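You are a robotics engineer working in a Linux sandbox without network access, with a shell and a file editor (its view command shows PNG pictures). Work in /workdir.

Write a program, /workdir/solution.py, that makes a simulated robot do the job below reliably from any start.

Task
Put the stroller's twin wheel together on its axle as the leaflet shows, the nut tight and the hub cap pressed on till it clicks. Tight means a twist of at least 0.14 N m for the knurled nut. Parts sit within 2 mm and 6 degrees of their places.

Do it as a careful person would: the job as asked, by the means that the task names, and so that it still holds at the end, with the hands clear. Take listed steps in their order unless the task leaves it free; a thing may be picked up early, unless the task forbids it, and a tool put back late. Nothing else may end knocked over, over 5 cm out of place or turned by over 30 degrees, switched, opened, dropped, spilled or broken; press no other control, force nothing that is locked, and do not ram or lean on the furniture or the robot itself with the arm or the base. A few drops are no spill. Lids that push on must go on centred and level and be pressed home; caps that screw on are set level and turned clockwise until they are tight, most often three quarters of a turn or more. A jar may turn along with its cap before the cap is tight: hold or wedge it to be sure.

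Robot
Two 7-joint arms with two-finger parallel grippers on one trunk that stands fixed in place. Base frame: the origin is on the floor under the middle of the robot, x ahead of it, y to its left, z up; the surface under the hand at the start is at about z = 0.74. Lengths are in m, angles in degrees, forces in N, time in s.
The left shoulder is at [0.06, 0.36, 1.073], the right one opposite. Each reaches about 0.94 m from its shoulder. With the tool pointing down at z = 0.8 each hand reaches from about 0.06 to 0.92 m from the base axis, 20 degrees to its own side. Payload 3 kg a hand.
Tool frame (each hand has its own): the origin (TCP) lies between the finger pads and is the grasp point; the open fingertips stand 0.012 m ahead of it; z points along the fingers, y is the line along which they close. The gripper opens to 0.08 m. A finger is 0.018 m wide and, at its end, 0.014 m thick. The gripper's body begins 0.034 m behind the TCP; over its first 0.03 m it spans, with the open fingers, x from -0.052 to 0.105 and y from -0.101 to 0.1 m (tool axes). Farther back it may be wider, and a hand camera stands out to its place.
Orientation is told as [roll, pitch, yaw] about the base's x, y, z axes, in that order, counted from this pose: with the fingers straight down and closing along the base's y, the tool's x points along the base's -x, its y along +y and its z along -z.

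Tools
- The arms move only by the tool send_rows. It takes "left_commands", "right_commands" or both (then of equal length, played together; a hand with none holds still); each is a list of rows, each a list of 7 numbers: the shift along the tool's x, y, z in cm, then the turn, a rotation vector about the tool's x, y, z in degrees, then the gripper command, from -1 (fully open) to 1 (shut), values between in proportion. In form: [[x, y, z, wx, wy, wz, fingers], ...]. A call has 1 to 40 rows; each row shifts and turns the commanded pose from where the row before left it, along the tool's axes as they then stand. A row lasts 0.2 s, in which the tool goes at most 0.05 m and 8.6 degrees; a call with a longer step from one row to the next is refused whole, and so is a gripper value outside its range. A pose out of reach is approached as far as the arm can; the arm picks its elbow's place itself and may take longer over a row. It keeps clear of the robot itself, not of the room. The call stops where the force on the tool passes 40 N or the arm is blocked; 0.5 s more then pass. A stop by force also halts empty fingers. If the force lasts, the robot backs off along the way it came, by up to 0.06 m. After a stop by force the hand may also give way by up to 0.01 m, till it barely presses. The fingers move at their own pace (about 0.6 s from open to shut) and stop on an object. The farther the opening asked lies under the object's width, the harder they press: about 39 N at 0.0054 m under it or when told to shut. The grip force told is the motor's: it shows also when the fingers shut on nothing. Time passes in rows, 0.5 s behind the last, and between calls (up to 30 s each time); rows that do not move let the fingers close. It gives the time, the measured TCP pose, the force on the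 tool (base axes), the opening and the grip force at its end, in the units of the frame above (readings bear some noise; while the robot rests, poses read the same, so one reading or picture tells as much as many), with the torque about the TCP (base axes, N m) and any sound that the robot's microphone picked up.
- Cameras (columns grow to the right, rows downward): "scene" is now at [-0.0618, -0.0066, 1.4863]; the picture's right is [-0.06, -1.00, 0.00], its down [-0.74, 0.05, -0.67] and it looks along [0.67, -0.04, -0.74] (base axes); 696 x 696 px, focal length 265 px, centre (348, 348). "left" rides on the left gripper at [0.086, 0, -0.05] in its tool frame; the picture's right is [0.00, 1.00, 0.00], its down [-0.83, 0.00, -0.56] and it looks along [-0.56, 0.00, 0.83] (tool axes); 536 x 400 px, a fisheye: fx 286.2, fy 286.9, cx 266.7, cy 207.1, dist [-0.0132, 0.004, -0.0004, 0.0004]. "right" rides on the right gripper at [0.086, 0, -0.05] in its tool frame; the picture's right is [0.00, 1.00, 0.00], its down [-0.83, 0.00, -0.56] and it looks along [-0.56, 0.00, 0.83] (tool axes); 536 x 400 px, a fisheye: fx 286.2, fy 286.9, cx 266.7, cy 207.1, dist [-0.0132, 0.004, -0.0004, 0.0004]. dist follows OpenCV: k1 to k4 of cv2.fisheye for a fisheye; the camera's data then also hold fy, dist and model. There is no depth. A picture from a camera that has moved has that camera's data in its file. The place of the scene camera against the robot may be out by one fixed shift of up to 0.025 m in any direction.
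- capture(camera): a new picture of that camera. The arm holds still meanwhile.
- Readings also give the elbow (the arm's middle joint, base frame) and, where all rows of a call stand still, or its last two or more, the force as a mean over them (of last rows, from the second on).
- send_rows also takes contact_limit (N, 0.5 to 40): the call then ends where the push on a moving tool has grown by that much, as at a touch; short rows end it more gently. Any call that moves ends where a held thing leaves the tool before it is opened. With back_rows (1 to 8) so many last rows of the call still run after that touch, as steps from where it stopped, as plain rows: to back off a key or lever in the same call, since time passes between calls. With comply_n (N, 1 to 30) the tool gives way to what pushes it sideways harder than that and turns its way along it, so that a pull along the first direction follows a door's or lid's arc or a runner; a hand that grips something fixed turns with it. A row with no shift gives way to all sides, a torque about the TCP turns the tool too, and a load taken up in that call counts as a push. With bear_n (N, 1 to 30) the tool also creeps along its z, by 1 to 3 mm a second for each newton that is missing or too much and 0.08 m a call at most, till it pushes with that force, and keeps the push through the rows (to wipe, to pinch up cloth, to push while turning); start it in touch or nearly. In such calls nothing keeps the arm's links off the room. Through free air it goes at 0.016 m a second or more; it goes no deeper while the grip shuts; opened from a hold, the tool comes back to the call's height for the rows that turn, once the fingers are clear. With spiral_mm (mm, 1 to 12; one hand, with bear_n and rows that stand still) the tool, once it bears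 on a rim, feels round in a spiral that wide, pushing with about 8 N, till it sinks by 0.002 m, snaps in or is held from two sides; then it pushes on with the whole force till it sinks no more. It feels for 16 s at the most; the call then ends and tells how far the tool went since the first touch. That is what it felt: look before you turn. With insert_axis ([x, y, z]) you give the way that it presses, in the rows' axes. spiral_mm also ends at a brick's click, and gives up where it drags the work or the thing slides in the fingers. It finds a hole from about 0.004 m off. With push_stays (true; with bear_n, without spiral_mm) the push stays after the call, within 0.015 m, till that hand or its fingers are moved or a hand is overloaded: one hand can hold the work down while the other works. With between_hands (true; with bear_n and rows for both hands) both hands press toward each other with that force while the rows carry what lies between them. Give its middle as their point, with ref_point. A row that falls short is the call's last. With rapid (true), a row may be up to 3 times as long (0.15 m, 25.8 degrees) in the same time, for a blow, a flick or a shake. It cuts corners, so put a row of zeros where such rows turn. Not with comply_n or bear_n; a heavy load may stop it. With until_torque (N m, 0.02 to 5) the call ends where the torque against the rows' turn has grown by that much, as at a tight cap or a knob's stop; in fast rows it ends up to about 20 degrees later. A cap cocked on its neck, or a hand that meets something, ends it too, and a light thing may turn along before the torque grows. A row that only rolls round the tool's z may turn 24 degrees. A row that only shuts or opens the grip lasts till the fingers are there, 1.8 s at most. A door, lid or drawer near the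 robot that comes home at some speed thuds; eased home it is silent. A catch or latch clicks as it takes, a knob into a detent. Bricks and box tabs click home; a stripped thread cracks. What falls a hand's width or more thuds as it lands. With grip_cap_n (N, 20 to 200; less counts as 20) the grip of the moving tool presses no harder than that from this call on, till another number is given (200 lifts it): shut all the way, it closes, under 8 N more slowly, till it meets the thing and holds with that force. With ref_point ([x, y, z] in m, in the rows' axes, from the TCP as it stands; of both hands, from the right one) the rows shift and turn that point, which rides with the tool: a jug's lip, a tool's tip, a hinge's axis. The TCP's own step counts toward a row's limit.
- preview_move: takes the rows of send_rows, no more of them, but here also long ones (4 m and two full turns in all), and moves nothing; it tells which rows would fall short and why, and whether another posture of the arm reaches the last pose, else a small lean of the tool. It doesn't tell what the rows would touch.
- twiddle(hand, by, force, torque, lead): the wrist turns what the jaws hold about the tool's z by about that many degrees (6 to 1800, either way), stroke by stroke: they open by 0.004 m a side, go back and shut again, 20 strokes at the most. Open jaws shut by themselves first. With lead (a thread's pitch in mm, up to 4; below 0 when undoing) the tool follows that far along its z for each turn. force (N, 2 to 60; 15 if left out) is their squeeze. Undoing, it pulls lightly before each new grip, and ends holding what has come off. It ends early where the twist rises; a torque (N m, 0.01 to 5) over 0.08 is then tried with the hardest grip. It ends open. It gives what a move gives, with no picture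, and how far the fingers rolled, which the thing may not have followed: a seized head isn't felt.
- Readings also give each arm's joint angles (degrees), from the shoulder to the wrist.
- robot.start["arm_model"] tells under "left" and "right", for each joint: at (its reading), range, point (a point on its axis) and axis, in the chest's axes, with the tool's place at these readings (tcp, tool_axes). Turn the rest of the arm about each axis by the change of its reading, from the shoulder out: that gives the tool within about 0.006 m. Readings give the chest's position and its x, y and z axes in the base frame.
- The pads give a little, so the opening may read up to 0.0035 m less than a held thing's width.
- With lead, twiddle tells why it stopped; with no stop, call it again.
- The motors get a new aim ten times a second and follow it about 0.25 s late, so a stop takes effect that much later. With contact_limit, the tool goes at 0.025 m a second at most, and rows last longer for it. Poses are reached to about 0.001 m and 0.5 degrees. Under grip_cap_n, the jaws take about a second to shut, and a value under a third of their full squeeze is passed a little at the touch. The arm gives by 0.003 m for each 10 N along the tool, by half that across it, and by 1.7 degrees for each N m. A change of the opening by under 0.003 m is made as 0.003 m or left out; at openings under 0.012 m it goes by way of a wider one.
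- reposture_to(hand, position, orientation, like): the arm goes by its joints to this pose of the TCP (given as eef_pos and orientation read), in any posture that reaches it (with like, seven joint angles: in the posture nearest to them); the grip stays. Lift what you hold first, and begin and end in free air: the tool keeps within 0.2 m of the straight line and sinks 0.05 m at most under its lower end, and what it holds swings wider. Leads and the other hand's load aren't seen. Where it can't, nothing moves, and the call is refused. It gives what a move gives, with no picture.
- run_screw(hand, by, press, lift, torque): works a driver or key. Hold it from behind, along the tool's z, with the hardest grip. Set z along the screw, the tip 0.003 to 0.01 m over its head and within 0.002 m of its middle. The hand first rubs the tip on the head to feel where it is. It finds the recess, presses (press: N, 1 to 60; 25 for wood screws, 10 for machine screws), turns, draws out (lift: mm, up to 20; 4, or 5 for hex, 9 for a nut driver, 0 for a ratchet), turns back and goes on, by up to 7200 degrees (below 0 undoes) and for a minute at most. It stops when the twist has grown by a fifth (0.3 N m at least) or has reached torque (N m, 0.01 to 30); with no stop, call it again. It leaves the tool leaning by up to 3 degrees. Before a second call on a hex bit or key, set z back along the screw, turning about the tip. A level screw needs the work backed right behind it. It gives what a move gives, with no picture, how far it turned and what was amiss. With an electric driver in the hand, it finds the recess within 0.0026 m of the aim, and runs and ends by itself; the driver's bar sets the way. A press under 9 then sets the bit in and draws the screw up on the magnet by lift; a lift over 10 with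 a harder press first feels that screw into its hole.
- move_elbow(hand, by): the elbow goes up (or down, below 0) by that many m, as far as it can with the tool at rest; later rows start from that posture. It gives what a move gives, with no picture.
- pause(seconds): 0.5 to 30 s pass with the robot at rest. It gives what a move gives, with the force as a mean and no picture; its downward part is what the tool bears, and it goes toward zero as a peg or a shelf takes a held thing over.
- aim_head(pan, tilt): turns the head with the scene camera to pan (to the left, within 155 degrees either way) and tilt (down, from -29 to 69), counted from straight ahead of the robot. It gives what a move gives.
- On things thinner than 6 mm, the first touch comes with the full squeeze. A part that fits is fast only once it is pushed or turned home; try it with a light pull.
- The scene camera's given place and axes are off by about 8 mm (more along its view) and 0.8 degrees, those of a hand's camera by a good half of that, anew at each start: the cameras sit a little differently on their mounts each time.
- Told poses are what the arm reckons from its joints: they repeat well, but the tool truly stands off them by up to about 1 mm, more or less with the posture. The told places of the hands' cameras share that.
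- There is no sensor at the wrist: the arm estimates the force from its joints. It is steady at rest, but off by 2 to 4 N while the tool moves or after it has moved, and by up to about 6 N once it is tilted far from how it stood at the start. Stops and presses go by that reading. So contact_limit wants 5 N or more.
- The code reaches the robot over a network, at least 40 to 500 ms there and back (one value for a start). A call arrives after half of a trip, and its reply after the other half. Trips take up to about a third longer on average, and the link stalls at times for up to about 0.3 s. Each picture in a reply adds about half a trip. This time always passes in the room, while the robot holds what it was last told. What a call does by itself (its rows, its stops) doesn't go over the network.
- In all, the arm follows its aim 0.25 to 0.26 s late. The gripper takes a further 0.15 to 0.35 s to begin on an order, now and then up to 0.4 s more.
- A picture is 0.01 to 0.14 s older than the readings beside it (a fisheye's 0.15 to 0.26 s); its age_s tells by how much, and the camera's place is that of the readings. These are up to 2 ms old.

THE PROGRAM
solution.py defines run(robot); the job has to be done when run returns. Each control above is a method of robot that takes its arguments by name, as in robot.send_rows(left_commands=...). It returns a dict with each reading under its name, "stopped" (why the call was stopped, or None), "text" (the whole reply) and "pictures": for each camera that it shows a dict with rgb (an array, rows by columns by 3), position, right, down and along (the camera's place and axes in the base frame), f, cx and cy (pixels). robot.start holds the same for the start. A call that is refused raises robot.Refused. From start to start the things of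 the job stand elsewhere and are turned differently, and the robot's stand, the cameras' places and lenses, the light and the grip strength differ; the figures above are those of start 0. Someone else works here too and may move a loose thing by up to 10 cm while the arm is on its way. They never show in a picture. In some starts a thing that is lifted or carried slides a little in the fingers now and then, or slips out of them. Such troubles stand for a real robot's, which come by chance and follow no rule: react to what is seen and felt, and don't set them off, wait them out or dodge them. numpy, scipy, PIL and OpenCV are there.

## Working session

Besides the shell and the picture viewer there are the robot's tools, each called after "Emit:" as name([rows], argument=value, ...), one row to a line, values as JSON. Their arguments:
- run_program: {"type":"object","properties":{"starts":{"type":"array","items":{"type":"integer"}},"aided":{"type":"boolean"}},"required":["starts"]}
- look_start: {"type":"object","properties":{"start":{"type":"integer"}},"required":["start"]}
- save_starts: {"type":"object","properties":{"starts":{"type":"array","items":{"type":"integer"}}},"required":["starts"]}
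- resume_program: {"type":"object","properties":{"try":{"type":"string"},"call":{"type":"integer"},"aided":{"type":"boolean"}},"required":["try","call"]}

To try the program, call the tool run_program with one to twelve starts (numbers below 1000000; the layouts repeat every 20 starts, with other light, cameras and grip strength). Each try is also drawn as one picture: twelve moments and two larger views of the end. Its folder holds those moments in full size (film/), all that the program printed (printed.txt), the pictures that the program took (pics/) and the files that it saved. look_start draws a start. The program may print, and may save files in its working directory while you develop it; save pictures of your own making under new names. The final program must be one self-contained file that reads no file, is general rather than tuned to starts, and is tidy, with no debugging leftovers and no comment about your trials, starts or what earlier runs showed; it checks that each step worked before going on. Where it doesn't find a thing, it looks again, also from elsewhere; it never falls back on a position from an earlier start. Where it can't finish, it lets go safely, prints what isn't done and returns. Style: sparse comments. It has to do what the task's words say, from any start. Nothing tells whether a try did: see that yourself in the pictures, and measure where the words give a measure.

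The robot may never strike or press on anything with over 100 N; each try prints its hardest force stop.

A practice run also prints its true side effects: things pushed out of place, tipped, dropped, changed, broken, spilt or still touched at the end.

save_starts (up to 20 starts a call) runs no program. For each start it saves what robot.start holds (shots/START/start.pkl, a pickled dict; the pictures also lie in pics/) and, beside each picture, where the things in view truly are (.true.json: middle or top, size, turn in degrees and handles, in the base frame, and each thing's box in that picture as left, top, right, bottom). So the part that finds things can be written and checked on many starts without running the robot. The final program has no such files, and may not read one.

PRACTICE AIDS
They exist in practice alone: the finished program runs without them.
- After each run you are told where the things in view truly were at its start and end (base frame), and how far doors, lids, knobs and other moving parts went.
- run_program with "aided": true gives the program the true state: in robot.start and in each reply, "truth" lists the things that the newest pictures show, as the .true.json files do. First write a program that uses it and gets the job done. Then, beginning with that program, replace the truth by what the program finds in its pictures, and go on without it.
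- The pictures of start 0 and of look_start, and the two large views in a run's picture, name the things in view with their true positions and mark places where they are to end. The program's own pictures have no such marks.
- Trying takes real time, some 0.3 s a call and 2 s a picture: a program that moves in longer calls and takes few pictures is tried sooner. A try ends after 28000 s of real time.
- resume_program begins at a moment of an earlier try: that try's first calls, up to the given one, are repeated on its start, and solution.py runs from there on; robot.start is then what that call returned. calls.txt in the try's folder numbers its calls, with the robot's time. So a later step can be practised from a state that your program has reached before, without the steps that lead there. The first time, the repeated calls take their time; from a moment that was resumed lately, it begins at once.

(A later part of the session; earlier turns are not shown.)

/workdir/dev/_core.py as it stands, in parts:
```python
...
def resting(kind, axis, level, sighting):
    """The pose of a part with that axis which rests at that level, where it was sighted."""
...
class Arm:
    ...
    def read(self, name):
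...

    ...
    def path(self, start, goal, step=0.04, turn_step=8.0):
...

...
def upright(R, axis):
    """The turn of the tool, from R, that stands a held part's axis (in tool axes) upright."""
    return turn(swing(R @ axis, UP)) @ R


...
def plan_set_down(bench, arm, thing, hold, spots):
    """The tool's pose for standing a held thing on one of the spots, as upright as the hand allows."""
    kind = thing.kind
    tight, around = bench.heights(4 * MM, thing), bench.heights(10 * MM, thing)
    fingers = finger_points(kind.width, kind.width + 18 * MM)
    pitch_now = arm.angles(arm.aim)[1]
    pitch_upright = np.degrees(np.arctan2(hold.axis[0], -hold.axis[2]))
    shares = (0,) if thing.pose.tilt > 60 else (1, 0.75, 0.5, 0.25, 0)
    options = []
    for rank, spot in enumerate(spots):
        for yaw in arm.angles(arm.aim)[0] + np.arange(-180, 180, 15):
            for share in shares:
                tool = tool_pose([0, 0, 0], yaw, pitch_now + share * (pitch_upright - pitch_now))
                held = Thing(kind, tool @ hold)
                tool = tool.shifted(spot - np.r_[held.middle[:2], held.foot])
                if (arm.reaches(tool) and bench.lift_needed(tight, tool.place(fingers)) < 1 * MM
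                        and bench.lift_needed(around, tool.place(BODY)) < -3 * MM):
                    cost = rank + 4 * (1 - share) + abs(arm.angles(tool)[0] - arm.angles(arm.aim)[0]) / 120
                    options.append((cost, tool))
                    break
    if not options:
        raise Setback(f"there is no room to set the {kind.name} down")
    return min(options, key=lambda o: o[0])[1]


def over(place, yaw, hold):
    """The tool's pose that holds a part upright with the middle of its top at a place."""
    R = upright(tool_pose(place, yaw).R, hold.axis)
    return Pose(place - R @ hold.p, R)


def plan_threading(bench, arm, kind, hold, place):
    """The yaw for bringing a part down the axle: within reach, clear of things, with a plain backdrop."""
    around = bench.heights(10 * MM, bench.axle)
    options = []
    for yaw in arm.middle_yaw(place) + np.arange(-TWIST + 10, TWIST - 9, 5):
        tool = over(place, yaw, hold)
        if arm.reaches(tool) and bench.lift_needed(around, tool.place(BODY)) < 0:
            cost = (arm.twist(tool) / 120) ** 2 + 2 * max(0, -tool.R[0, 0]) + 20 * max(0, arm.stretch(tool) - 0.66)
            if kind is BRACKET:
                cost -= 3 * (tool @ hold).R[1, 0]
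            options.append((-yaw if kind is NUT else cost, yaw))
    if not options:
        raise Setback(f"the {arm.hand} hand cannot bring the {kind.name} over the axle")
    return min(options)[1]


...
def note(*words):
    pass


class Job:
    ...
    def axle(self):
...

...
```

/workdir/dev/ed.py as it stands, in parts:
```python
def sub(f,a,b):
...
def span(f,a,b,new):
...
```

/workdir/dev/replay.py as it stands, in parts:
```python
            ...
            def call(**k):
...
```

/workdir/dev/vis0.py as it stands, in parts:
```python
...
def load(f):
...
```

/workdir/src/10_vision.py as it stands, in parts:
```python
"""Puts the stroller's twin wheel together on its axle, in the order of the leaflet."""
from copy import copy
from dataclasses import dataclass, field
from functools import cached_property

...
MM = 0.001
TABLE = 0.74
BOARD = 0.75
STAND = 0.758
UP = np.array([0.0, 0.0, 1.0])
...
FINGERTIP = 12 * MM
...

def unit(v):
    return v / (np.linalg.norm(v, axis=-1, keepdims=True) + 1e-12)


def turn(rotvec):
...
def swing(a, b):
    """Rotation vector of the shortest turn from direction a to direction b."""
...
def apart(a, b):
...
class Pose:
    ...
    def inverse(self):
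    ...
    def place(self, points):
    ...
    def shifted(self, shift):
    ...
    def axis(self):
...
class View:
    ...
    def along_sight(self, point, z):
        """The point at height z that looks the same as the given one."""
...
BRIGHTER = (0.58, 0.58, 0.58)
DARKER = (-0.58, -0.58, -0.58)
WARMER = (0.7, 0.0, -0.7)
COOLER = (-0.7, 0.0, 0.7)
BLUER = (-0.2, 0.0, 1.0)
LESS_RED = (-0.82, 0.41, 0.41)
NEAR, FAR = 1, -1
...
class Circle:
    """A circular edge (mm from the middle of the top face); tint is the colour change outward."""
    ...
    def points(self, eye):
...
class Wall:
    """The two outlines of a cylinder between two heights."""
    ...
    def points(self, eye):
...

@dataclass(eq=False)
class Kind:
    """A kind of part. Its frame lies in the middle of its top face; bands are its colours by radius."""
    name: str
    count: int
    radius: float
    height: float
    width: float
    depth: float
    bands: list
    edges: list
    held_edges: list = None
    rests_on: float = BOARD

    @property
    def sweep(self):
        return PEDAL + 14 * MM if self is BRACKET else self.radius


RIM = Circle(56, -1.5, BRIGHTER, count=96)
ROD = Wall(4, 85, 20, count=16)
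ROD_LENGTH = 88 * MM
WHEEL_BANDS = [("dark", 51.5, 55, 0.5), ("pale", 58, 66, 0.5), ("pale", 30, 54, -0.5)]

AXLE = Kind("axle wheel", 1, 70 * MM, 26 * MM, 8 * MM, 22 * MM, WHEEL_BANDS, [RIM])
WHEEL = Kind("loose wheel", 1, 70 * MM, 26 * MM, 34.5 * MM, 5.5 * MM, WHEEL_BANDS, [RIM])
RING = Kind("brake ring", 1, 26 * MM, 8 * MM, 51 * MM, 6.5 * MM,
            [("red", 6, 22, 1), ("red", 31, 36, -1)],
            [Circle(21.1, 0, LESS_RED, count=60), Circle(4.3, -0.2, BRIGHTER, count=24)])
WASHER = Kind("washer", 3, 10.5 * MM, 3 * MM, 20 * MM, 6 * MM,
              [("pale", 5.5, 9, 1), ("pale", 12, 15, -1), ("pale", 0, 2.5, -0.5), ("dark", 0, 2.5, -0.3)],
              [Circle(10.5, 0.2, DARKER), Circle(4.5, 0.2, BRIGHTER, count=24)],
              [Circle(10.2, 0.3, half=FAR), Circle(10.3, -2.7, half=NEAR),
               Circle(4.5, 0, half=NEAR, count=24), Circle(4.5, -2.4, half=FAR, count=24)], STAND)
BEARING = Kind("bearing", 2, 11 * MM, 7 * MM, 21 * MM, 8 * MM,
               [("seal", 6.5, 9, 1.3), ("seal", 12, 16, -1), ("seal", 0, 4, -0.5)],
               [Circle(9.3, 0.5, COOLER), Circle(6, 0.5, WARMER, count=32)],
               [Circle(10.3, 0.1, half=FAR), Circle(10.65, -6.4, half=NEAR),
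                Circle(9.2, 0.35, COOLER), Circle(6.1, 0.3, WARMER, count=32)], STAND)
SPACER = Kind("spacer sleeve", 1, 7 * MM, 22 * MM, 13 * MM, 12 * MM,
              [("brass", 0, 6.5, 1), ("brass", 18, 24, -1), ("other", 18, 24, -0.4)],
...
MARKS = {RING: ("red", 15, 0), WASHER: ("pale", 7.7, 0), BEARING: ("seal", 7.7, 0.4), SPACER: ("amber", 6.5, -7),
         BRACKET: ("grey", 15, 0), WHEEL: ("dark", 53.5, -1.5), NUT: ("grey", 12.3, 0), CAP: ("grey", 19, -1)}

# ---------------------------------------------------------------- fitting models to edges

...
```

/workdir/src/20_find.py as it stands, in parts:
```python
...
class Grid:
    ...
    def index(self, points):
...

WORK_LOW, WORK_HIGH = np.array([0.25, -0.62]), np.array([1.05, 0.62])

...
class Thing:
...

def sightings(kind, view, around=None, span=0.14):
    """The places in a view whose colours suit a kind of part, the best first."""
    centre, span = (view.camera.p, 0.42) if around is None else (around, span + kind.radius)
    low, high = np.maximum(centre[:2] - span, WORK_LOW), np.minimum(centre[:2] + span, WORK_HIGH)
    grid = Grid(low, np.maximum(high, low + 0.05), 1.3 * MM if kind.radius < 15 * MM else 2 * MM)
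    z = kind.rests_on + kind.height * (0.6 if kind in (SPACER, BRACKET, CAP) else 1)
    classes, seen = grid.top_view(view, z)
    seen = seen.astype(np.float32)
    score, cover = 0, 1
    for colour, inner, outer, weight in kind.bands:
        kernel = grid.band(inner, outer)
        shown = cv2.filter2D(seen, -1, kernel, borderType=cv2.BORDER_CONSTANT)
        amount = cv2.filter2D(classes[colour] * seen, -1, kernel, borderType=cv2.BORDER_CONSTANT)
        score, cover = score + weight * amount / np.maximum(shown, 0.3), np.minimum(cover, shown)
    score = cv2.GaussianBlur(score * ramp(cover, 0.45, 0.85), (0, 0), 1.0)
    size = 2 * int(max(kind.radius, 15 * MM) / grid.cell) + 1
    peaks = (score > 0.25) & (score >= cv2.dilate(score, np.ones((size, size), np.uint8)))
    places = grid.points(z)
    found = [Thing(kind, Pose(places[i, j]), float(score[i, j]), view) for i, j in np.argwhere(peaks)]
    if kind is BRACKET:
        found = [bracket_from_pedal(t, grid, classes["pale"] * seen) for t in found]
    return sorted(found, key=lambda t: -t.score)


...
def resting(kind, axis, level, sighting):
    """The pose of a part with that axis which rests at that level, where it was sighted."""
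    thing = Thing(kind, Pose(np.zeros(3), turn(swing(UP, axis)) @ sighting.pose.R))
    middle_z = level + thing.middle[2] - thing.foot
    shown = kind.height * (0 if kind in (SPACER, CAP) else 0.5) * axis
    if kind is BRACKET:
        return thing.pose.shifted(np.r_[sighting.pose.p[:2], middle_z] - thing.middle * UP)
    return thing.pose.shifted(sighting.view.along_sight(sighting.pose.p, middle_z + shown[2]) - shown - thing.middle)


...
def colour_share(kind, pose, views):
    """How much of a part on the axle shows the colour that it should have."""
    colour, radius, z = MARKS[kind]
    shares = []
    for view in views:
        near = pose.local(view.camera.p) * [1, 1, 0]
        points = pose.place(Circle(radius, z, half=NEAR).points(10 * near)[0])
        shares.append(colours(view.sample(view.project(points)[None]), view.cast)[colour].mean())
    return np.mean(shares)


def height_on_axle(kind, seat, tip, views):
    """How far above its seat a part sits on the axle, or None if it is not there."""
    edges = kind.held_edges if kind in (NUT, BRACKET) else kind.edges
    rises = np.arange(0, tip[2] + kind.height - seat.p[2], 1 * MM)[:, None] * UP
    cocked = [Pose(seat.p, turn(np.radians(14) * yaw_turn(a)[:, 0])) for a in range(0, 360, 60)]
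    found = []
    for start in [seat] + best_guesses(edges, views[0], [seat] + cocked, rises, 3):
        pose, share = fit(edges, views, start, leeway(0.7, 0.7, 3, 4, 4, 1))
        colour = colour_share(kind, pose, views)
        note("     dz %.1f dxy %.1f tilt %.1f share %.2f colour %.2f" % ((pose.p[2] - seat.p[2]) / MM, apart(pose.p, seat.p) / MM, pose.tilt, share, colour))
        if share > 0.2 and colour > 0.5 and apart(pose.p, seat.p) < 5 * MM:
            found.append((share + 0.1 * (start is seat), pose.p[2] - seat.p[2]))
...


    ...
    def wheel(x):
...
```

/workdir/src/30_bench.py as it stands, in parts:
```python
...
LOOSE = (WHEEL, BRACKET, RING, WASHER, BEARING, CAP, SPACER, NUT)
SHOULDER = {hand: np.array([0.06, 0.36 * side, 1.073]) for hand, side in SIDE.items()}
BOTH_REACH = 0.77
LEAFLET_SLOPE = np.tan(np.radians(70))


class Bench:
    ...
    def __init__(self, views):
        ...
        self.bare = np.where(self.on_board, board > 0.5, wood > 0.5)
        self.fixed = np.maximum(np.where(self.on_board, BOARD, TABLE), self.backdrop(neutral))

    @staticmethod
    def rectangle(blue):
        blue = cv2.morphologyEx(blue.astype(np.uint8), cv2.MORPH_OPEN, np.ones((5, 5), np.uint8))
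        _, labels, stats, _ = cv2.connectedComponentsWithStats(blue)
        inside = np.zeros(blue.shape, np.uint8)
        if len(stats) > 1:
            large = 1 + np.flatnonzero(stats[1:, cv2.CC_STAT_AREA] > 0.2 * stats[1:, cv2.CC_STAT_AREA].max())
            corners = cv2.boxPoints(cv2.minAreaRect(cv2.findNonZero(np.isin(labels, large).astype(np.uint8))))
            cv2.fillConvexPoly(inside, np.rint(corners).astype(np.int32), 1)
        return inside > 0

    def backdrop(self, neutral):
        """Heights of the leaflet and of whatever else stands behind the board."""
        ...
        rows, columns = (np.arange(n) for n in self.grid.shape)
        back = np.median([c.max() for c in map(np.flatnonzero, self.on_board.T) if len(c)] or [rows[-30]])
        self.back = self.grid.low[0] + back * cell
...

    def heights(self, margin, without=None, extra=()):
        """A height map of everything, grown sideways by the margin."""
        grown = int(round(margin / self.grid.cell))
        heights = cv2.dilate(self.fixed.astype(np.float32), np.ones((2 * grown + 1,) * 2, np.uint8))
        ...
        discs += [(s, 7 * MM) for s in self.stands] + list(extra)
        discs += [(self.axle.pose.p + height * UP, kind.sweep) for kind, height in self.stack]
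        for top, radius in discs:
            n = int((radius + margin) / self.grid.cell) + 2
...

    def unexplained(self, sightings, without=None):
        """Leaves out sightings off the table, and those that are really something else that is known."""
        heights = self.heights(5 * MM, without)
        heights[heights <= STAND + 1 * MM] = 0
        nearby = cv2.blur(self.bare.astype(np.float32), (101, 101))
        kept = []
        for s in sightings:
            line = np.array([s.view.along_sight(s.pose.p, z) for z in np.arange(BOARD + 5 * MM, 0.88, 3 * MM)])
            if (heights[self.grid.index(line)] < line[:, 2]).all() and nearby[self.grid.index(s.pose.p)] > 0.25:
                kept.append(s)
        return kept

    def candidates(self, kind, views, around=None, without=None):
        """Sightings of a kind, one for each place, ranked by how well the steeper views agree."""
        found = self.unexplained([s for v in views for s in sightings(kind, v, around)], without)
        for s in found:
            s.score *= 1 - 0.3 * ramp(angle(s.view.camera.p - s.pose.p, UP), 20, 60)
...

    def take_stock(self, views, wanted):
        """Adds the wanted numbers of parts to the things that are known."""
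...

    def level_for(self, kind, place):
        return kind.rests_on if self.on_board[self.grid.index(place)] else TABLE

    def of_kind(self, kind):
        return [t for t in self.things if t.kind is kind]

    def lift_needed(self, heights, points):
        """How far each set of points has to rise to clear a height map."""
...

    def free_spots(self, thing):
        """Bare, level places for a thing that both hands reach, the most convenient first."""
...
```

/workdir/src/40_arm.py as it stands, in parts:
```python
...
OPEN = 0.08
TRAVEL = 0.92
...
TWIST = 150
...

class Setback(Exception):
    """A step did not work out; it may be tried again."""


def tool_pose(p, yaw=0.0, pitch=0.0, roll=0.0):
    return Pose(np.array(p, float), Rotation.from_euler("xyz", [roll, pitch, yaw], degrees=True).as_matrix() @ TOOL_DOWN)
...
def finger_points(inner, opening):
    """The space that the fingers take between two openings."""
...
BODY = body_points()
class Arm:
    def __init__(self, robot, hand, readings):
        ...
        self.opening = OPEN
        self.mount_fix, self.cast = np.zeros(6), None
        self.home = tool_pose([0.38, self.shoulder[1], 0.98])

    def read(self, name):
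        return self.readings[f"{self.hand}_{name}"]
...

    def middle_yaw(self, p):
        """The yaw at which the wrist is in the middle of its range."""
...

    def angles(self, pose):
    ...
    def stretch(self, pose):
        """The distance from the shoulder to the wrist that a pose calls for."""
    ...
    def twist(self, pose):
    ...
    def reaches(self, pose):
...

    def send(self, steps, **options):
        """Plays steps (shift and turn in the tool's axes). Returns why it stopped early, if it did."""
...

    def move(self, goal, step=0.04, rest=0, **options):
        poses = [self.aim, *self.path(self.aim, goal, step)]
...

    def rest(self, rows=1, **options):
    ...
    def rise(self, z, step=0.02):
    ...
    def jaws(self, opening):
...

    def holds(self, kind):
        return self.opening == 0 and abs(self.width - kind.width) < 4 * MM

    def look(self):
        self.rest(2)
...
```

```bash
cd /workdir; sed -n 100,150p runs/015_start4/log.txt | cut -c1-200| sed -e 's/the commanded pose.*//'; python3 - <<'E'
import pickle,numpy as np
np.set_printoptions(suppress=True,precision=3)
for run,ns in (('015_start1',[461]),('015_start4',[82,288,429]),('015_start8',[710])):
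    log=pickle.load(open(f'/workdir/runs/{run}/tap.pkl','rb'))
    for n in ns:
        name,k,r=log[n]; h='left' if 'left_commands' in k else 'right'
        print(run,n,[ (round(log[i][2]['time_s'],1),np.array(log[i][2][h+'_eef_pos'])) for i in range(n-3,n+1)],r[h+'_grip_width'])
E
```

```text
 615 #448 p83 took 0.0186 [washe 0.582,0.187,0.7714 t0 q0.00 err 0.6,-0.1,20.4 T0]
 624 #456 p85 axle left moved [ 0.02 -0.18  0.14] tilt 0.0 share 0.83
 624 #456 p85 in hand [ 4.79 -0.15 -6.87  0.25 -4.55  0.01] share 0.31 [washe 0.619,-0.059,0.8868 t4 q0.00 err 0.0,4.7,2.8 T17]
 635 #465 p85 enter True 2.0 [2.5, 0.9, 1.1]
 652 #466 p85 SPIRAL 1.9 None
 652 #466 p85 SETBACK the washer slipped out of the fingers
 662 #474 p87 inspect
 666 #480 p89 inspect
 672 #486 p91 inspect
 729 #536 p107 inspect
 734 #542 p109 inspect
 740 #548 p111 inspect
 746 #554 p113 inspect [washe 0.643,0.192,0.7573 t21 q0.27 err 69.6,-78.2,-1.7 T0]
 750 #560 p115 inspect [washe 0.643,0.192,0.7578 t21 q0.28 err 69.8,-78.1,-1.2 T0] [washe 0.644,0.252,0.7575 t19 q0.28 err 71.4,-18.1,-1.5 T0]
 757 #566 p117 inspect
 763 #572 p119 inspect [washe 0.644,0.199,0.7551 t22 q0.29 err 71.4,-71.1,-3.9 T0] [washe 0.644,0.252,0.7577 t22 q0.27 err 70.7,-18.2,-1.3 T0]
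 768 #578 p121 inspect [washe 0.644,0.199,0.7556 t22 q0.30 err 71.5,-71.1,-3.4 T0] [washe 0.643,0.252,0.7579 t21 q0.27 err 70.2,-18.2,-1.1 T0]
 774 #584 p123 inspect
 823 #628 p137 inspect [washe 0.644,0.199,0.7544 t23 q0.32 err 71.3,-71.2,-4.6 T0]
 828 #634 p139 inspect [washe 0.644,0.199,0.7559 t24 q0.30 err 71.4,-71.0,-3.1 T0]
 834 #640 p141 inspect
 840 #646 p143 inspect
 845 #652 p145 inspect
 851 #658 p147 inspect
 858 #664 p149 inspect
 863 #670 p151 inspect
 869 #676 p153 inspect
 869 #676 p153 SETBACK the washer is not to be found
015_start1 461 [(675.5, array([ 0.78 , -0.237,  0.782])), (677.3, array([ 0.78 , -0.237,  0.782])), (678.9, array([ 0.78 , -0.238,  0.802])), (680.8, array([ 0.78 , -0.238,  0.918]))] 0.0
015_start4 82 [(100.6, array([ 0.515, -0.098,  0.765])), (102.5, array([ 0.515, -0.098,  0.765])), (104.0, array([ 0.516, -0.097,  0.786])), (104.6, array([ 0.515, -0.097,  0.79 ]))] 0.0
015_start4 288 [(390.1, array([0.78 , 0.039, 0.792])), (391.8, array([0.78 , 0.04 , 0.811])), (393.6, array([0.78, 0.04, 0.92])), (396.1, array([0.512, 0.021, 0.919]))] 0.0
015_start4 429 [(582.2, array([0.574, 0.215, 0.767])), (583.8, array([0.574, 0.215, 0.787])), (585.8, array([0.574, 0.215, 0.919])), (586.9, array([0.585, 0.136, 0.92 ]))] 0.0
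015_start8 710 [(1144.4, array([ 0.621, -0.379,  0.773])), (1146.0, array([ 0.621, -0.379,  0.793])), (1148.0, array([ 0.62 , -0.379,  0.919])), (1149.2, array([ 0.602, -0.299,  0.92 ]))] 0.0252
```

```bash
cd /workdir; ls runs/015_start1/pics | sed -n '1,6p'; cat dev/crop.py; cd dev; python3 crop.py 3 420 015_start1:6 015_start1:44 015_start1:61 015_start1:87 015_start1:104 015_start1:111
```

```text
000_left.json
000_left.png
000_right.json
000_right.png
000_scene.json
000_scene.png
import sys,glob,cv2,numpy as np
from data import sheet,label
ims=[]
for a in sys.argv[3:]:
    run,p,*box=a.split(':')
    f=sorted(glob.glob(f'/workdir/runs/{run}/pics/*.png')); f=[x for x in f if not x.split('/')[-1].startswith('000_')]
    import pickle
    log=pickle.load(open(f'/workdir/runs/{run}/tap.pkl','rb')) if not ims or run!=last else log; last=run
    pics=[list(r['pictures'].values())[0]['rgb'] for n,k,r in log if n=='capture']
    im=np.ascontiguousarray(pics[int(p)][:,:,::-1])
    if box:
        x,y,h=map(int,box); im=im[max(y-h,0):y+h,max(x-h,0):x+h]
    s=int(sys.argv[2]); im=cv2.resize(im,(s*im.shape[1]//im.shape[0],s),interpolation=cv2.INTER_CUBIC)
    ims.append(label(im,a[4:]))
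W=max(i.shape[1] for i in ims); ims=[cv2.copyMakeBorder(i,0,0,0,W-i.shape[1],0) for i in ims]
sheet(ims,int(sys.argv[1]),'/tmp/a.png')
```

View /tmp/a.png

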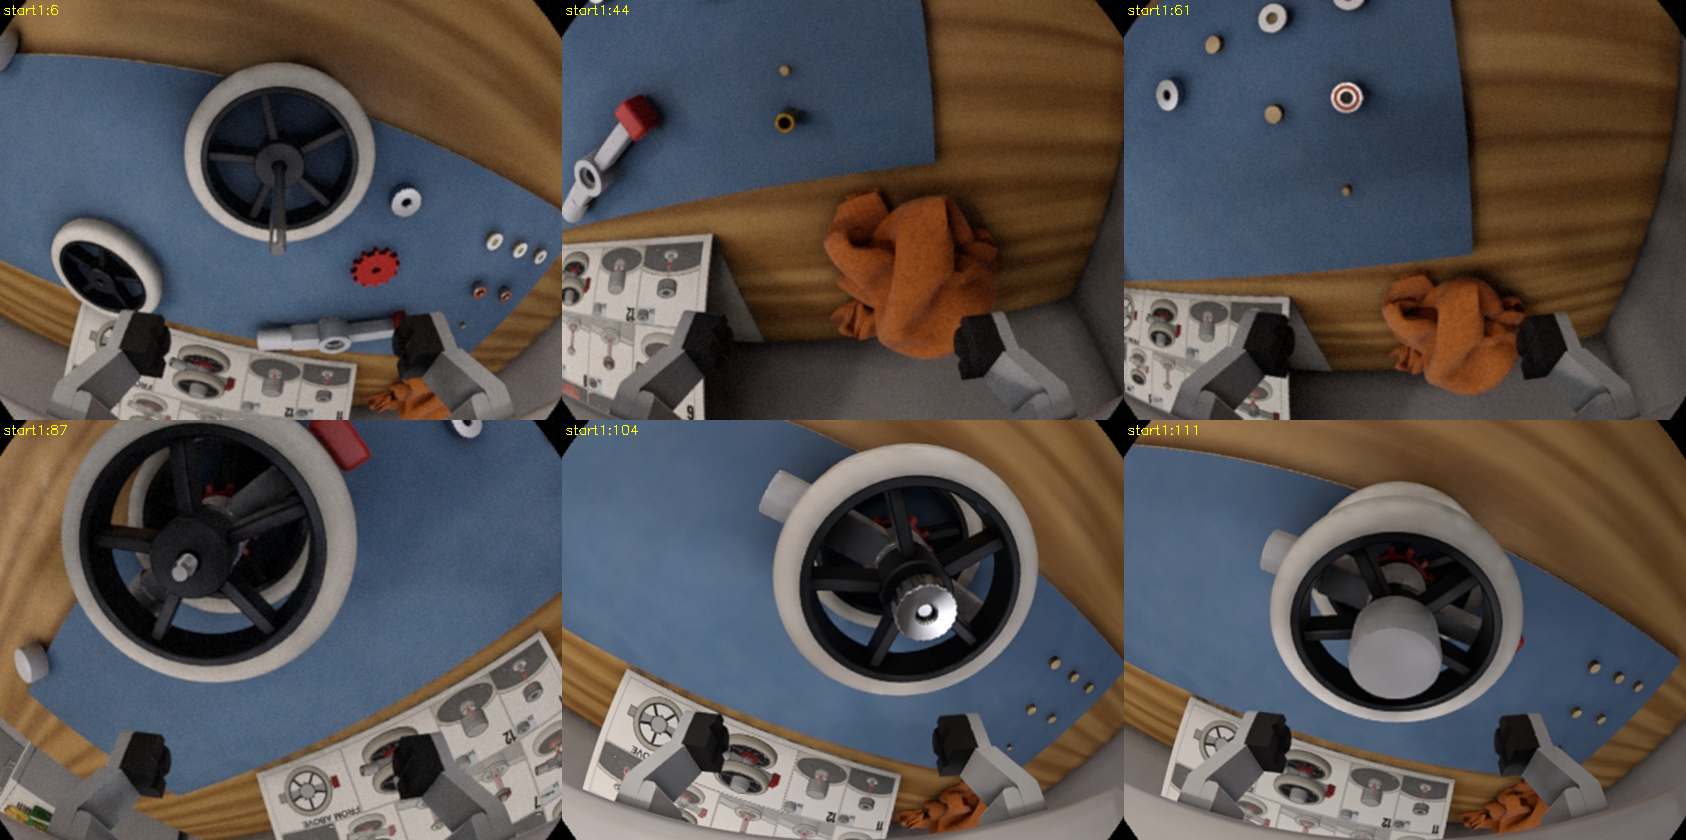

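```bash
cd /workdir; cp -r src src_old; cat dev/ed.py; python3 - <<'E'
import sys; sys.path.insert(0,'dev')
from ed import *
f='src/10_vision.py'
sub(f,'''from copy import copy
from dataclasses import dataclass, field
''','''from contextlib import suppress
from copy import copy
from dataclasses import dataclass, field, replace
''')
s=open(f).read()
a=s.index('@dataclass(eq=False)\nclass Kind:'); b=s.index('# ---------------------------------------------------------------- fitting models')
s=s[:a]+'''@dataclass(eq=False)
class Kind:
    """A kind of part, with its frame in the middle of its top face.

    The jaws take it across width and down to depth, under a handle that may stand up from that face.
    Seen from above, it has bands of colour (with their radii in mm and a weight) at the height bands_at.
    On the axle it is told by its mark: a circle of one colour, and the least share of its edges.
    """
    name: str
    radius: float
    height: float
    width: float
    depth: float
    bands: list
    edges: list
    held_edges: list = None
    mark: tuple = None
    rests_on: float = BOARD
    handle: float = 0.0
    bands_at: float = 0.0

    @property
    def sweep(self):
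        return PEDAL + 14 * MM if self is BRACKET else self.radius


RIM = Circle(56, -1.5, BRIGHTER, count=96)
ROD = Wall(4, 85, 20, count=16)
TYRE = 57 * MM
PEDAL = 81 * MM

WHEEL = Kind("loose wheel", 70 * MM, 26 * MM, 34.5 * MM, 5.5 * MM,
             bands=[("dark", 51.5, 55, 0.5), ("pale", 58, 66, 0.5), ("pale", 30, 54, -0.5)],
             edges=[RIM], mark=("dark", 53.5, -1.5, 0.6))
AXLE = replace(WHEEL, name="axle wheel", width=8 * MM, depth=22 * MM, handle=88 * MM)
TWIN = replace(AXLE, name="twin wheel", depth=8 * MM, edges=[replace(RIM, z=73.5)], bands_at=75 * MM)
FASTENED = replace(TWIN, width=27 * MM, depth=10 * MM, handle=92 * MM)
RING = Kind("brake ring", 26 * MM, 8 * MM, 51 * MM, 6.5 * MM,
            bands=[("red", 6, 22, 1), ("red", 31, 36, -1)],
            edges=[Circle(21.1, 0, LESS_RED, count=60), Circle(4.3, -0.2, BRIGHTER, count=24)],
            mark=("red", 15, 0, 0.3))
WASHER = Kind("washer", 10.5 * MM, 3 * MM, 20 * MM, 6 * MM,
              bands=[("pale", 5.5, 9, 1), ("pale", 12, 15, -1), ("pale", 0, 2.5, -0.5), ("dark", 0, 2.5, -0.3)],
              edges=[Circle(10.5, 0.2, DARKER), Circle(4.5, 0.2, BRIGHTER, count=24)],
              held_edges=[Circle(10.2, 0.3, half=FAR), Circle(10.3, -2.7, half=NEAR),
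                          Circle(4.5, 0, half=NEAR, count=24), Circle(4.5, -2.4, half=FAR, count=24)],
              mark=("pale", 7.7, 0, 0.45), rests_on=STAND)
BEARING = Kind("bearing", 11 * MM, 7 * MM, 21 * MM, 8 * MM,
               bands=[("seal", 6.5, 9, 1.3), ("seal", 12, 16, -1), ("seal", 0, 4, -0.5)],
               edges=[Circle(9.3, 0.5, COOLER), Circle(6, 0.5, WARMER, count=32)],
               held_edges=[Circle(10.3, 0.1, half=FAR), Circle(10.65, -6.4, half=NEAR),
                           Circle(9.2, 0.35, COOLER), Circle(6.1, 0.3, WARMER, count=32)],
               mark=("seal", 7.7, 0.4, 0.35), rests_on=STAND)
SPACER = Kind("spacer sleeve", 7 * MM, 22 * MM, 13 * MM, 18 * MM,
              bands=[("brass", 0, 6.5, 1), ("brass", 18, 24, -1), ("other", 18, 24, -0.4)], bands_at=-10 * MM,
              edges=[Circle(6.4, 0, BLUER, half=FAR, count=32), Circle(6.4, -21.5, BLUER, half=NEAR, count=32),
                     Wall(6.6, -3, -19, BLUER, count=10), Circle(4.1, -0.2, BRIGHTER, count=24)],
              mark=("amber", 6.5, -7, 0.12))
BRACKET = Kind("leg bracket", 19 * MM, 32 * MM, 37.5 * MM, 9 * MM,
               bands=[("red", 0, 9, 1), ("red", 22, 28, -1)], bands_at=-13 * MM,
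               edges=[Circle(18.9, 0.4), Circle(11.15, 0, BRIGHTER), Circle(8, -5.5, count=24)],
               held_edges=[Circle(18.2, 0.7, half=FAR), Circle(18.8, -0.15, half=NEAR), Circle(11, -0.35, BRIGHTER),
                           Circle(7.1, -5.5, half=FAR, count=24), Wall(18.8, -14, -28)],
               mark=("grey", 15, 0, 0.3))
NUT = Kind("knurled nut", 14 * MM, 12 * MM, 27 * MM, 9 * MM,
           bands=[("grey", 6.5, 11.5, 0.7), ("dark", 0, 2.5, 0.2), ("grey", 19, 23, -0.5), ("other", 21, 27, -0.5)],
           edges=[Circle(13.55, 0), Circle(4.4, -0.3, BRIGHTER, count=24)],
           held_edges=[Circle(13.45, 0.3, half=FAR), Circle(13.75, -11.1, half=NEAR),
                       Circle(4.05, -0.5, BRIGHTER, count=24)],
           mark=("grey", 12.3, 0, 0.45))
CAP = Kind("hub cap", 22 * MM, 29 * MM, 43 * MM, 14 * MM,
           bands=[("grey", 0, 18, 1), ("other", 35, 42, -1.2), ("dark", 0, 18, -2)], bands_at=-13 * MM,
           edges=[Circle(21.4, -1.6, half=FAR), Circle(22.2, -29, half=NEAR), Wall(22.1, -5, -26, count=10)],
           mark=("grey", 19, -1, 0.55))

# The leaflet's order, with the height of each part's top over the hub of the axle wheel.
STEPS = [(RING, 8 * MM), (WASHER, 11 * MM), (BEARING, 18 * MM), (SPACER, 40 * MM), (BRACKET, 45 * MM),
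         (BEARING, 47 * MM), (WASHER, 50 * MM), (WHEEL, 75 * MM), (WASHER, 78 * MM), (NUT, 92 * MM), (CAP, 98 * MM)]


'''+s[b:]
open(f,'w').write(s)

f='src/20_find.py'
sub(f,'np.array([0.25, -0.62]), np.array([1.05, 0.62])','np.array([0.25, -0.7]), np.array([1.05, 0.7])')
s=open(f).read()
a=s.index('@dataclass(eq=False)\nclass Thing:'); b=s.index('def sightings(')
s=s[:a]+'''@dataclass(eq=False)
class Thing:
    kind: Kind
    pose: Pose
    score: float = 0.0
    view: View = None
    lost: bool = False

    @property
    def middle(self):
        return self.pose.place(-self.kind.height / 2 * UP)

    @property
    def top(self):
        return self.pose.place(self.kind.handle * UP)

    @property
    def foot(self):
        """The height of its lowest point."""
        kind, slant = self.kind, np.sin(np.radians(self.pose.tilt))
        return self.middle[2] - min(kind.radius, TYRE) * slant - kind.height / 2 * abs(self.pose.axis[2])

    @property
    def lying(self):
        return self.pose.tilt > 60

    def lose(self, near):
        self.pose, self.lost = Pose(np.r_[near[:2], BOARD + self.kind.height]), True

    def discs(self):
        """Upright cylinders that hold its shape, each as the middle of its top and a radius."""
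        kind, pose = self.kind, self.pose
        top = 2 * self.middle[2] - self.foot
        slant = np.sin(np.radians(pose.tilt))
        shape = [(np.r_[self.middle[:2], top], np.hypot(kind.radius, kind.height / 2 * slant))]
        if kind.handle:
            shape += [(pose.place(z * kind.handle * UP), 5 * MM) for z in (0.4, 0.7, 1)]
        if kind is BRACKET:
            shape += [(pose.place(np.array([x, 0, -4]) * MM), 12 * MM) for x in range(-84, 76, 6)]
            shape += [(pose.place(np.array([PEDAL, 0, 0])), 19 * MM)]
        return [] if self.lost else shape


'''+s[b:]
open(f,'w').write(s)
sub(f,'z = kind.rests_on + kind.height * (0.6 if kind in (SPACER, BRACKET, CAP) else 1)','z = kind.rests_on + kind.height + kind.bands_at')
sub(f,'shown = kind.height * (0 if kind in (SPACER, CAP) else 0.5) * axis','shown = (kind.height / 2 + kind.bands_at) * axis')
sub(f,'colour, radius, z = MARKS[kind]','colour, radius, z, _ = kind.mark')
sub(f,'if share > 0.2 and colour > 0.5','if share > kind.mark[3] and colour > 0.5')
E
grep -h 'axle .* moved' runs/01[45]*/log.txt | awk '{print $NF}' | sort -n | head -12 | tr '\n' ' '; cat dev/t_hand4.py
```

```text
def sub(f,a,b):
    f='/workdir/'+f; s=open(f).read(); assert s.count(a)==1,(f,a,s.count(a)); open(f,'w').write(s.replace(a,b))
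def span(f,a,b,new):
    f='/workdir/'+f; s=open(f).read(); assert s.count(a)==1,(f,a,s.count(a)); i=s.index(a); j=s.index(b,i+1) if b else len(s); open(f,'w').write(s[:i]+new+s[j:])
0.07 0.29 0.36 0.40 0.43 0.43 0.44 0.44 0.47 0.48 0.52 0.53 from t_hand2 import *
S=list(samples()); rng=np.random.default_rng(0)
for k in C.LOOSE:
    E,F,sh,bad=[],[],[],0; n=0
    for r in S:
        if r['kind'] is not k: continue
        for v in r['views']: v.camera=v.camera.shifted(-.3*MM*C.UP)
        h0=r['hold'].shifted([.45*MM,0,0])
        h,s=C.fit_in_hand(k,h0,r['views']); e=(h.place(-k.height/2*C.UP)-r['ref'])*1e3
        tilt=(r['views'][-1].tool@h).tilt
        E.append(e); sh.append(s); F.append(np.degrees(h.step_from(h0)[4]))
        if np.abs(e).max()>2 or abs(tilt-r['tilt'])>3.5 or s<.5: print('   ',r['run'],r['n'],e,'tilt %.0f true %d share %.2f'%(tilt,r['tilt'],s))
        for _ in range(2):
            piv=h.place(-min(k.height,k.depth)/2*C.UP); R=C.turn([0,np.radians(rng.uniform(-20,20)),0])
            g=C.Pose(piv+R@(h.p-piv)+[rng.normal()*.5*MM,0,rng.uniform(-6,3)*MM],R@h.R)
            h2,s2=C.fit_in_hand(k,g,r['views']); d=h2.step_from(h); n+=1
            if np.abs(d[:3]).max()>1.5*MM or abs(d[4])>.07: bad+=1; print('      synth',d*[1e3,1e3,1e3,57,57,57],'%.2f vs %.2f'%(s2,s))
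    print(k.name,'err',np.median(E,0),np.std(E,0),'swing %.1f'%np.median(F),'share %.2f min %.2f'%(np.median(sh),min(sh)),'bad',bad,'/',n)
```

```bash
cd /workdir; python3 - <<'E'
import sys; sys.path.insert(0,'dev')
from ed import *
f='src/30_bench.py'
sub(f,'''BOTH_REACH = 0.77
''','''BOTH_REACH = 0.77
ELBOW_ROOM = 0.61
''')
sub(f,'''        self.fixed = np.maximum(np.where(self.on_board, BOARD, TABLE), self.backdrop(neutral))
''','''        self.floor = np.where(self.on_board, BOARD, TABLE)
        places = self.grid.points(0)
        self.centre = places[self.on_board].mean(0)
        self.aside = np.abs(places[..., 1] - self.centre[1])
        self.fixed = np.maximum(self.floor, self.backdrop(neutral)) + (self.aside > ELBOW_ROOM)
''')
span(f,'    @staticmethod\n    def rectangle','    def backdrop','''    @staticmethod
    def rectangle(blue):
        blue = cv2.morphologyEx(blue.astype(np.uint8), cv2.MORPH_OPEN, np.ones((5, 5), np.uint8))
        count, labels, stats, _ = cv2.connectedComponentsWithStats(blue)
        if count < 2:
            raise Setback("the board with the parts is not to be seen")
        areas = stats[1:, cv2.CC_STAT_AREA]
        large = np.isin(labels, 1 + np.flatnonzero(areas > 0.2 * areas.max()))
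        corners = cv2.boxPoints(cv2.minAreaRect(cv2.findNonZero(large.astype(np.uint8))))
        return cv2.fillConvexPoly(np.zeros(blue.shape, np.uint8), np.rint(corners).astype(np.int32), 1) > 0

''')
sub(f,'back = np.median([c.max() for c in map(np.flatnonzero, self.on_board.T) if len(c)] or [rows[-30]])','back = np.median([c.max() for c in map(np.flatnonzero, self.on_board.T) if len(c)])')
sub(f,'''    def heights(self, margin, without=None, extra=()):
        """A height map of everything, grown sideways by the margin."""
''','''    def heights(self, margin, without=None, extra=(), swept=True):
        """A height map of everything, grown sideways by the margin. Parts on the axle may point any way."""
''')
sub(f,'''        discs += [(self.axle.pose.p + height * UP, kind.sweep) for kind, height in self.stack]
''','''        if without is not self.axle:
            discs += [(self.axle.pose.p + seat * UP, kind.sweep if swept else kind.radius) for kind, seat in self.stack]
''')
span(f,'    def unexplained','    def candidates','''    def unexplained(self, sightings, without=None):
        """Leaves out sightings off the table, and those that are really something else that is known."""
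        heights = self.heights(5 * MM, without, swept=False)
        heights[heights <= STAND + 1 * MM] = 0
        table = cv2.blur(self.bare.astype(np.float32), (101, 101)) > 0.25
        others = [t.middle for t in self.things if t is not without and not t.lost]
        levels = np.arange(BOARD + 5 * MM, 0.88, 3 * MM)

        def explained(s):
            shown = [s.pose.p] + [s.pose.place(np.array([PEDAL, 0, BRACKET.bands_at]))] * (s.kind is BRACKET)
            lines = np.array([s.view.along_sight(point, z) for point in shown for z in levels])
            return (heights[self.grid.index(lines)] > lines[:, 2]).any() or any(apart(s.pose.p, p) < 0.013 for p in others)

        return [s for s in sightings if table[self.grid.index(s.pose.p)] and not explained(s)]

''')
span(f,'    def take_stock','    def level_for','''    def take_stock(self, views):
        """Lists all parts, each at its likeliest place, or as lost."""
        for kind in LOOSE:
            found = self.candidates(kind, views)
            for _ in range(sum(k is kind for k, _ in STEPS)):
                thing = found.pop(0) if found else Thing(kind, Pose(self.centre), lost=True)
                if not thing.lost:
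                    thing.pose = resting(kind, UP, self.level_for(kind, thing.pose.p), thing)
                self.things.append(thing)
        self.stands = [np.r_[t.pose.p[:2], STAND] for t in self.things if t.kind.rests_on == STAND and not t.lost]

    def add_to_axle(self, thing, seat):
        self.things.remove(thing)
        self.stack.append((thing.kind, seat))
        self.axle.kind = {WHEEL: TWIN, NUT: FASTENED}.get(thing.kind, self.axle.kind)

''')
span(f,'    def of_kind','    def lift_needed','')
span(f,'    def free_spots',None,'''    def inset(self, region):
        """How far each cell of a region lies from its edge."""
        return cv2.distanceTransform(region.astype(np.uint8), cv2.DIST_L2, 5) * self.grid.cell

    def free_spots(self, thing, least=0.0):
        """Bare, level places for a thing, at least so far from its old one, the most convenient first."""
        radius = thing.kind.sweep
        places = self.grid.points(0) + self.floor[..., None] * UP
        own = [apart(places, top) < size + 20 * MM for top, size in thing.discs()]
        bare = cv2.medianBlur(np.any([self.bare, *own], 0).astype(np.uint8), 3) > 0
        level = np.maximum(self.inset(bare & self.on_board), self.inset(bare & ~self.on_board))
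        room = self.inset(self.heights(0, thing) < self.floor + 2 * MM)
        reach = np.array([apart(places, shoulder) for shoulder in SHOULDER.values()])
        way = apart(places, thing.pose.p)
        cost = way + 0.06 * ~self.on_board + 4 * (radius + 30 * MM - level).clip(0)
        allowed = (room > radius + 15 * MM) & (level > min(radius + 8 * MM, 65 * MM)) & (way >= least)
        allowed &= (places[..., 0] > 0.38) & (self.aside < 0.42)
        if thing is self.axle:
            cost += 5 * (0.17 - room).clip(0)
            allowed &= reach.max(0) < BOTH_REACH - 0.02
        else:
            cost += 5 * (radius + 0.05 - room).clip(0)
            allowed &= (reach.min(0) < 0.72) & (apart(places, self.axle.pose.p) > 0.2)
            allowed &= places[..., 0] < self.back - 0.11
        spots = []
        while allowed.any() and len(spots) < 6:
            best = np.unravel_index(np.where(allowed, cost, np.inf).argmin(), cost.shape)
            spots.append(places[best])
            allowed &= apart(places, places[best]) > 0.05
        return spots
''')

f='src/10_vision.py'
sub(f,'''def unit(v):''','''class Setback(Exception):
    """A step did not work out; it may be tried again."""


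def unit(v):''')

f='src/40_arm.py'
sub(f,'''class Setback(Exception):
    """A step did not work out; it may be tried again."""


''','')
sub(f,'''        self.mount_fix, self.cast = np.zeros(6), None
''','''        self.mount_fix, self.cast = np.zeros(6), None
        self.thing, self.hold = None, None
        self.heard = ""
''')
sub(f,'''    def middle_yaw(self, p):''','''    @property
    def carried(self):
        """The held thing, where it is now."""
        return Thing(self.thing.kind, self.pose @ self.hold)

    def middle_yaw(self, p):''')
span(f,'    def send(self, steps','    def move(self','''    def call(self, control, **arguments):
        """Runs one of the robot's controls. Returns why it stopped early, if it did."""
        try:
            reply = control(**arguments)
        except self.robot.Refused as refusal:
            self.aim = self.pose
            raise Setback(f"the robot refused a move ({refusal})") from refusal
        self.readings.update(reply)
        self.heard += reply.get("heard") or ""
        if reply["stopped"]:
            self.aim = self.pose
        if self.thing and not self.spans(self.thing.kind):
            thing, self.thing = self.thing, None
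            thing.lose((self.pose @ self.hold).p)
            raise Setback(f"the {thing.kind.name} slipped out of the fingers")
        return reply["stopped"]

    def send(self, steps, **options):
        """Plays steps, each a shift and a turn in the tool's axes."""
        fingers = float(np.clip(1 - 2 * self.opening / OPEN, -1, 1))
        rows = [[*map(float, 100 * s[:3]), *map(float, np.degrees(s[3:])), fingers] for s in np.array(steps)]
        for first in range(0, len(rows), 40):
            stopped = self.call(self.robot.send_rows, **{f"{self.hand}_commands": rows[first:first + 40]}, **options)
            if stopped:
                return stopped
        return None

    def lift_elbow(self):
        """Brings an elbow that has swung out sideways back up over the line to the wrist."""
        across = unit(np.cross(UP, self.pose.p - 0.2 * self.pose.axis - self.shoulder))
        if abs((self.read("elbow") - self.shoulder) @ across) > 0.05:
            note("elbow %.3f" % ((self.read("elbow") - self.shoulder) @ across), self.pose.p)
            self.call(self.robot.move_elbow, hand=self.hand, by=0.1)
            note("   to %.3f" % ((self.read("elbow") - self.shoulder) @ across), self.pose.p)

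''')
span(f,'    def holds(self','    def look(self','''    def spans(self, kind):
        return abs(self.width - kind.width) < 4 * MM

    def clasp(self, thing):
        """Shuts the jaws on a thing that stands between them. They centre it and square it up."""
        hold, opening = self.pose.inverse() @ thing.pose, self.opening
        self.jaws(0)
        if not self.spans(thing.kind):
            width = self.width
            self.jaws(opening)
            raise Setback(f"the fingers closed to {width / MM:.0f} mm on the {thing.kind.name}")
        if thing.lying and hold.axis[0] < 0:
            hold = hold @ Pose(-thing.kind.height * UP, turn([np.pi, 0, 0]))
        square = turn(swing(hold.axis, unit(hold.axis * [1, 0, 1])))
        self.thing, self.hold = thing, Pose(hold.p * [1, 0, 1], square @ hold.R)

    def unclasp(self):
        if self.thing:
            self.thing.pose, self.thing = self.carried.pose, None
        self.jaws(self.width + 10 * MM)

    def let_go(self):
        self.unclasp()
        self.rest(2)
        self.rise(min(self.aim.p[2] + 0.03, TRAVEL), 6 * MM)
        self.rise(TRAVEL)

''')
E
cat > src/50_plan.py <<'E'
# ---------------------------------------------------------------- planning grips

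LEANS = [0] + [sign * lean for lean in (4, 8, 12, 16, 20, 24, 30, 36, 42) for sign in (1, -1)]


@dataclass
class Grip:
    """A way to take a thing. A firm grip is fit for the axle; a grounded one has the fingertips on the table."""
    arm: Arm
    tool: Pose
    opening: float
    firm: bool
    grounded: bool
    cost: float


def upright(R, axis):
    """The turn of the tool, from R, that stands a held part's axis (in tool axes) upright."""
    return turn(swing(R @ axis, UP)) @ R


def approaches(thing, rolls):
    """Poses of the tool round a thing, each with its lean, its roll and how far the jaws are askew of the thing."""
    kind, axis = thing.kind, thing.pose.axis
    contact = thing.middle if thing.lying else thing.top - kind.depth / 2 * axis
    heading = axis if thing.pose.tilt > 1 else thing.pose.R[:, 0]
    for yaw in np.arange(0, 360, 10) + np.degrees(np.arctan2(heading[1], heading[0])):
        level = tool_pose(contact, yaw).R
        skew = abs(level[:, 1] @ axis)
        square = 0.0 if thing.lying else np.degrees(np.arctan2(-level[:, 0] @ axis, axis[2]))
        for lean, roll in product(LEANS if skew < 0.1 else (), rolls):
            R = tool_pose(contact, yaw, square + lean, roll).R
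            yield Pose(contact - (FINGERTIP - kind.depth / 2) * R[:, 2], R), lean, roll, skew


def plan_grip(bench, arms, thing, rolls=(0,)):
    """The best way to take a thing from above without touching anything else, or None."""
    kind = thing.kind
    own = thing.discs()[1:] if kind is BRACKET else []
    tight, roomy = (bench.heights(m * MM, thing, own) for m in (1.5, 5))
    around = bench.heights(8 * MM, thing if kind.handle else None)
    most_lift = kind.depth / 2 + (-2.5 if thing.lying else 2 if kind is BRACKET else 1) * MM
    grips = []
    for tool, lean, roll, skew in approaches(thing, rolls):
        able = [arm for arm in arms if arm.reaches(tool)]
        for play in (18 * MM, 10 * MM) if able else ():
            fingers = tool.place(finger_points(kind.width + 4 * MM, kind.width + play))
            lift = max(0, bench.lift_needed(tight, fingers) + 0.8 * MM,
                       bench.lift_needed(around, tool.place(BODY)) + 3 * MM)
            if lift > most_lift:
                continue
            if kind in (NUT, CAP, BRACKET):
                firm = abs(lean) <= (4 if kind is BRACKET else 0) and lift < 2.5 * MM and skew < 0.04
            else:
                firm = abs(lean) <= 16
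            firm = firm and not (roll or thing.lying)
            grounded = lift - bench.lift_needed(bench.floor, fingers) < 1 * MM
            cost = (10 * (not firm) + 0.1 * abs(lean + 42 * thing.lying) + 0.2 * abs(roll) + 0.5 * lift / MM
                    + 20 * skew + 1.5 * (bench.lift_needed(roomy, fingers) > lift) + 0.5 * (play < 18 * MM))
            for arm in able:
                strain = (arm.twist(tool) / 120) ** 2 + 40 * max(0, arm.stretch(tool) - 0.69) + 2 * arms.index(arm)
                grips.append(Grip(arm, tool.shifted(lift * UP), kind.width + play, firm, grounded, cost + strain))
    if not grips and kind is BRACKET and not any(rolls):
        return plan_grip(bench, arms, thing, (8, -8, 14, -14, 20, -20))
    return min(grips, key=lambda g: g.cost, default=None)


def plan_set_down(bench, arm, spots):
    """The tool's pose for standing the held thing on one of the spots, as upright as the hand allows."""
    kind, hold = arm.thing.kind, arm.hold
    tight, around = bench.heights(4 * MM, arm.thing), bench.heights(8 * MM, arm.thing)
    fingers = finger_points(kind.width, kind.width + 12 * MM)
    yaw_now, pitch_now, _ = arm.angles(arm.aim)
    pitch_upright = np.degrees(np.arctan2(hold.axis[0], -hold.axis[2]))
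    pitches = np.linspace(pitch_upright, pitch_now, int(abs(pitch_upright - pitch_now) / 2.5) + 2)
    options = []
    for (rank, spot), yaw in product(enumerate(spots), yaw_now + np.arange(-180, 180, 15)):
        for pitch in pitches:
            tool = tool_pose([0, 0, 0], yaw, pitch)
            held = Thing(kind, tool @ hold)
            tool = tool.shifted(spot - np.r_[held.middle[:2], held.foot])
            if (bench.lift_needed(around, tool.place(BODY)) < -2 * MM and arm.reaches(tool)
                    and bench.lift_needed(tight, tool.place(fingers)) < 1 * MM):
                options.append((rank + 0.3 * held.pose.tilt + abs(arm.angles(tool)[0] - yaw_now) / 120, tool))
                break
    if not options:
        raise Setback(f"there is no room to set the {kind.name} down")
    return min(options, key=lambda o: o[0])[1]


def over(place, yaw, hold):
    """The tool's pose that holds a part upright with the middle of its top at a place."""
    R = upright(tool_pose(place, yaw).R, hold.axis)
    return Pose(place - R @ hold.p, R)


def plan_threading(bench, arm, place):
    """The yaw for bringing the held part down the axle: within reach, clear of things, with a plain backdrop."""
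    kind, around = arm.thing.kind, bench.heights(10 * MM, bench.axle)
    options = []
    for yaw in arm.middle_yaw(place) + np.arange(-TWIST + 10, TWIST - 9, 5):
        tool = over(place, yaw, arm.hold)
        if arm.reaches(tool) and bench.lift_needed(around, tool.place(BODY)) < 0:
            cost = (arm.twist(tool) / 120) ** 2 + 2 * max(0, -tool.R[0, 0]) + 20 * max(0, arm.stretch(tool) - 0.66)
            if kind is BRACKET:
                cost -= 3 * (tool @ arm.hold).R[1, 0]
            options.append((-yaw if kind is NUT else cost, yaw))
    if not options:
        raise Setback(f"the {arm.hand} hand cannot bring the {kind.name} over the axle")
    return min(options)[1]
E
sed -i 's/^from functools import cached_property$/from functools import cached_property\nfrom itertools import product/' src/10_vision.py
```

```text
(no output)
```

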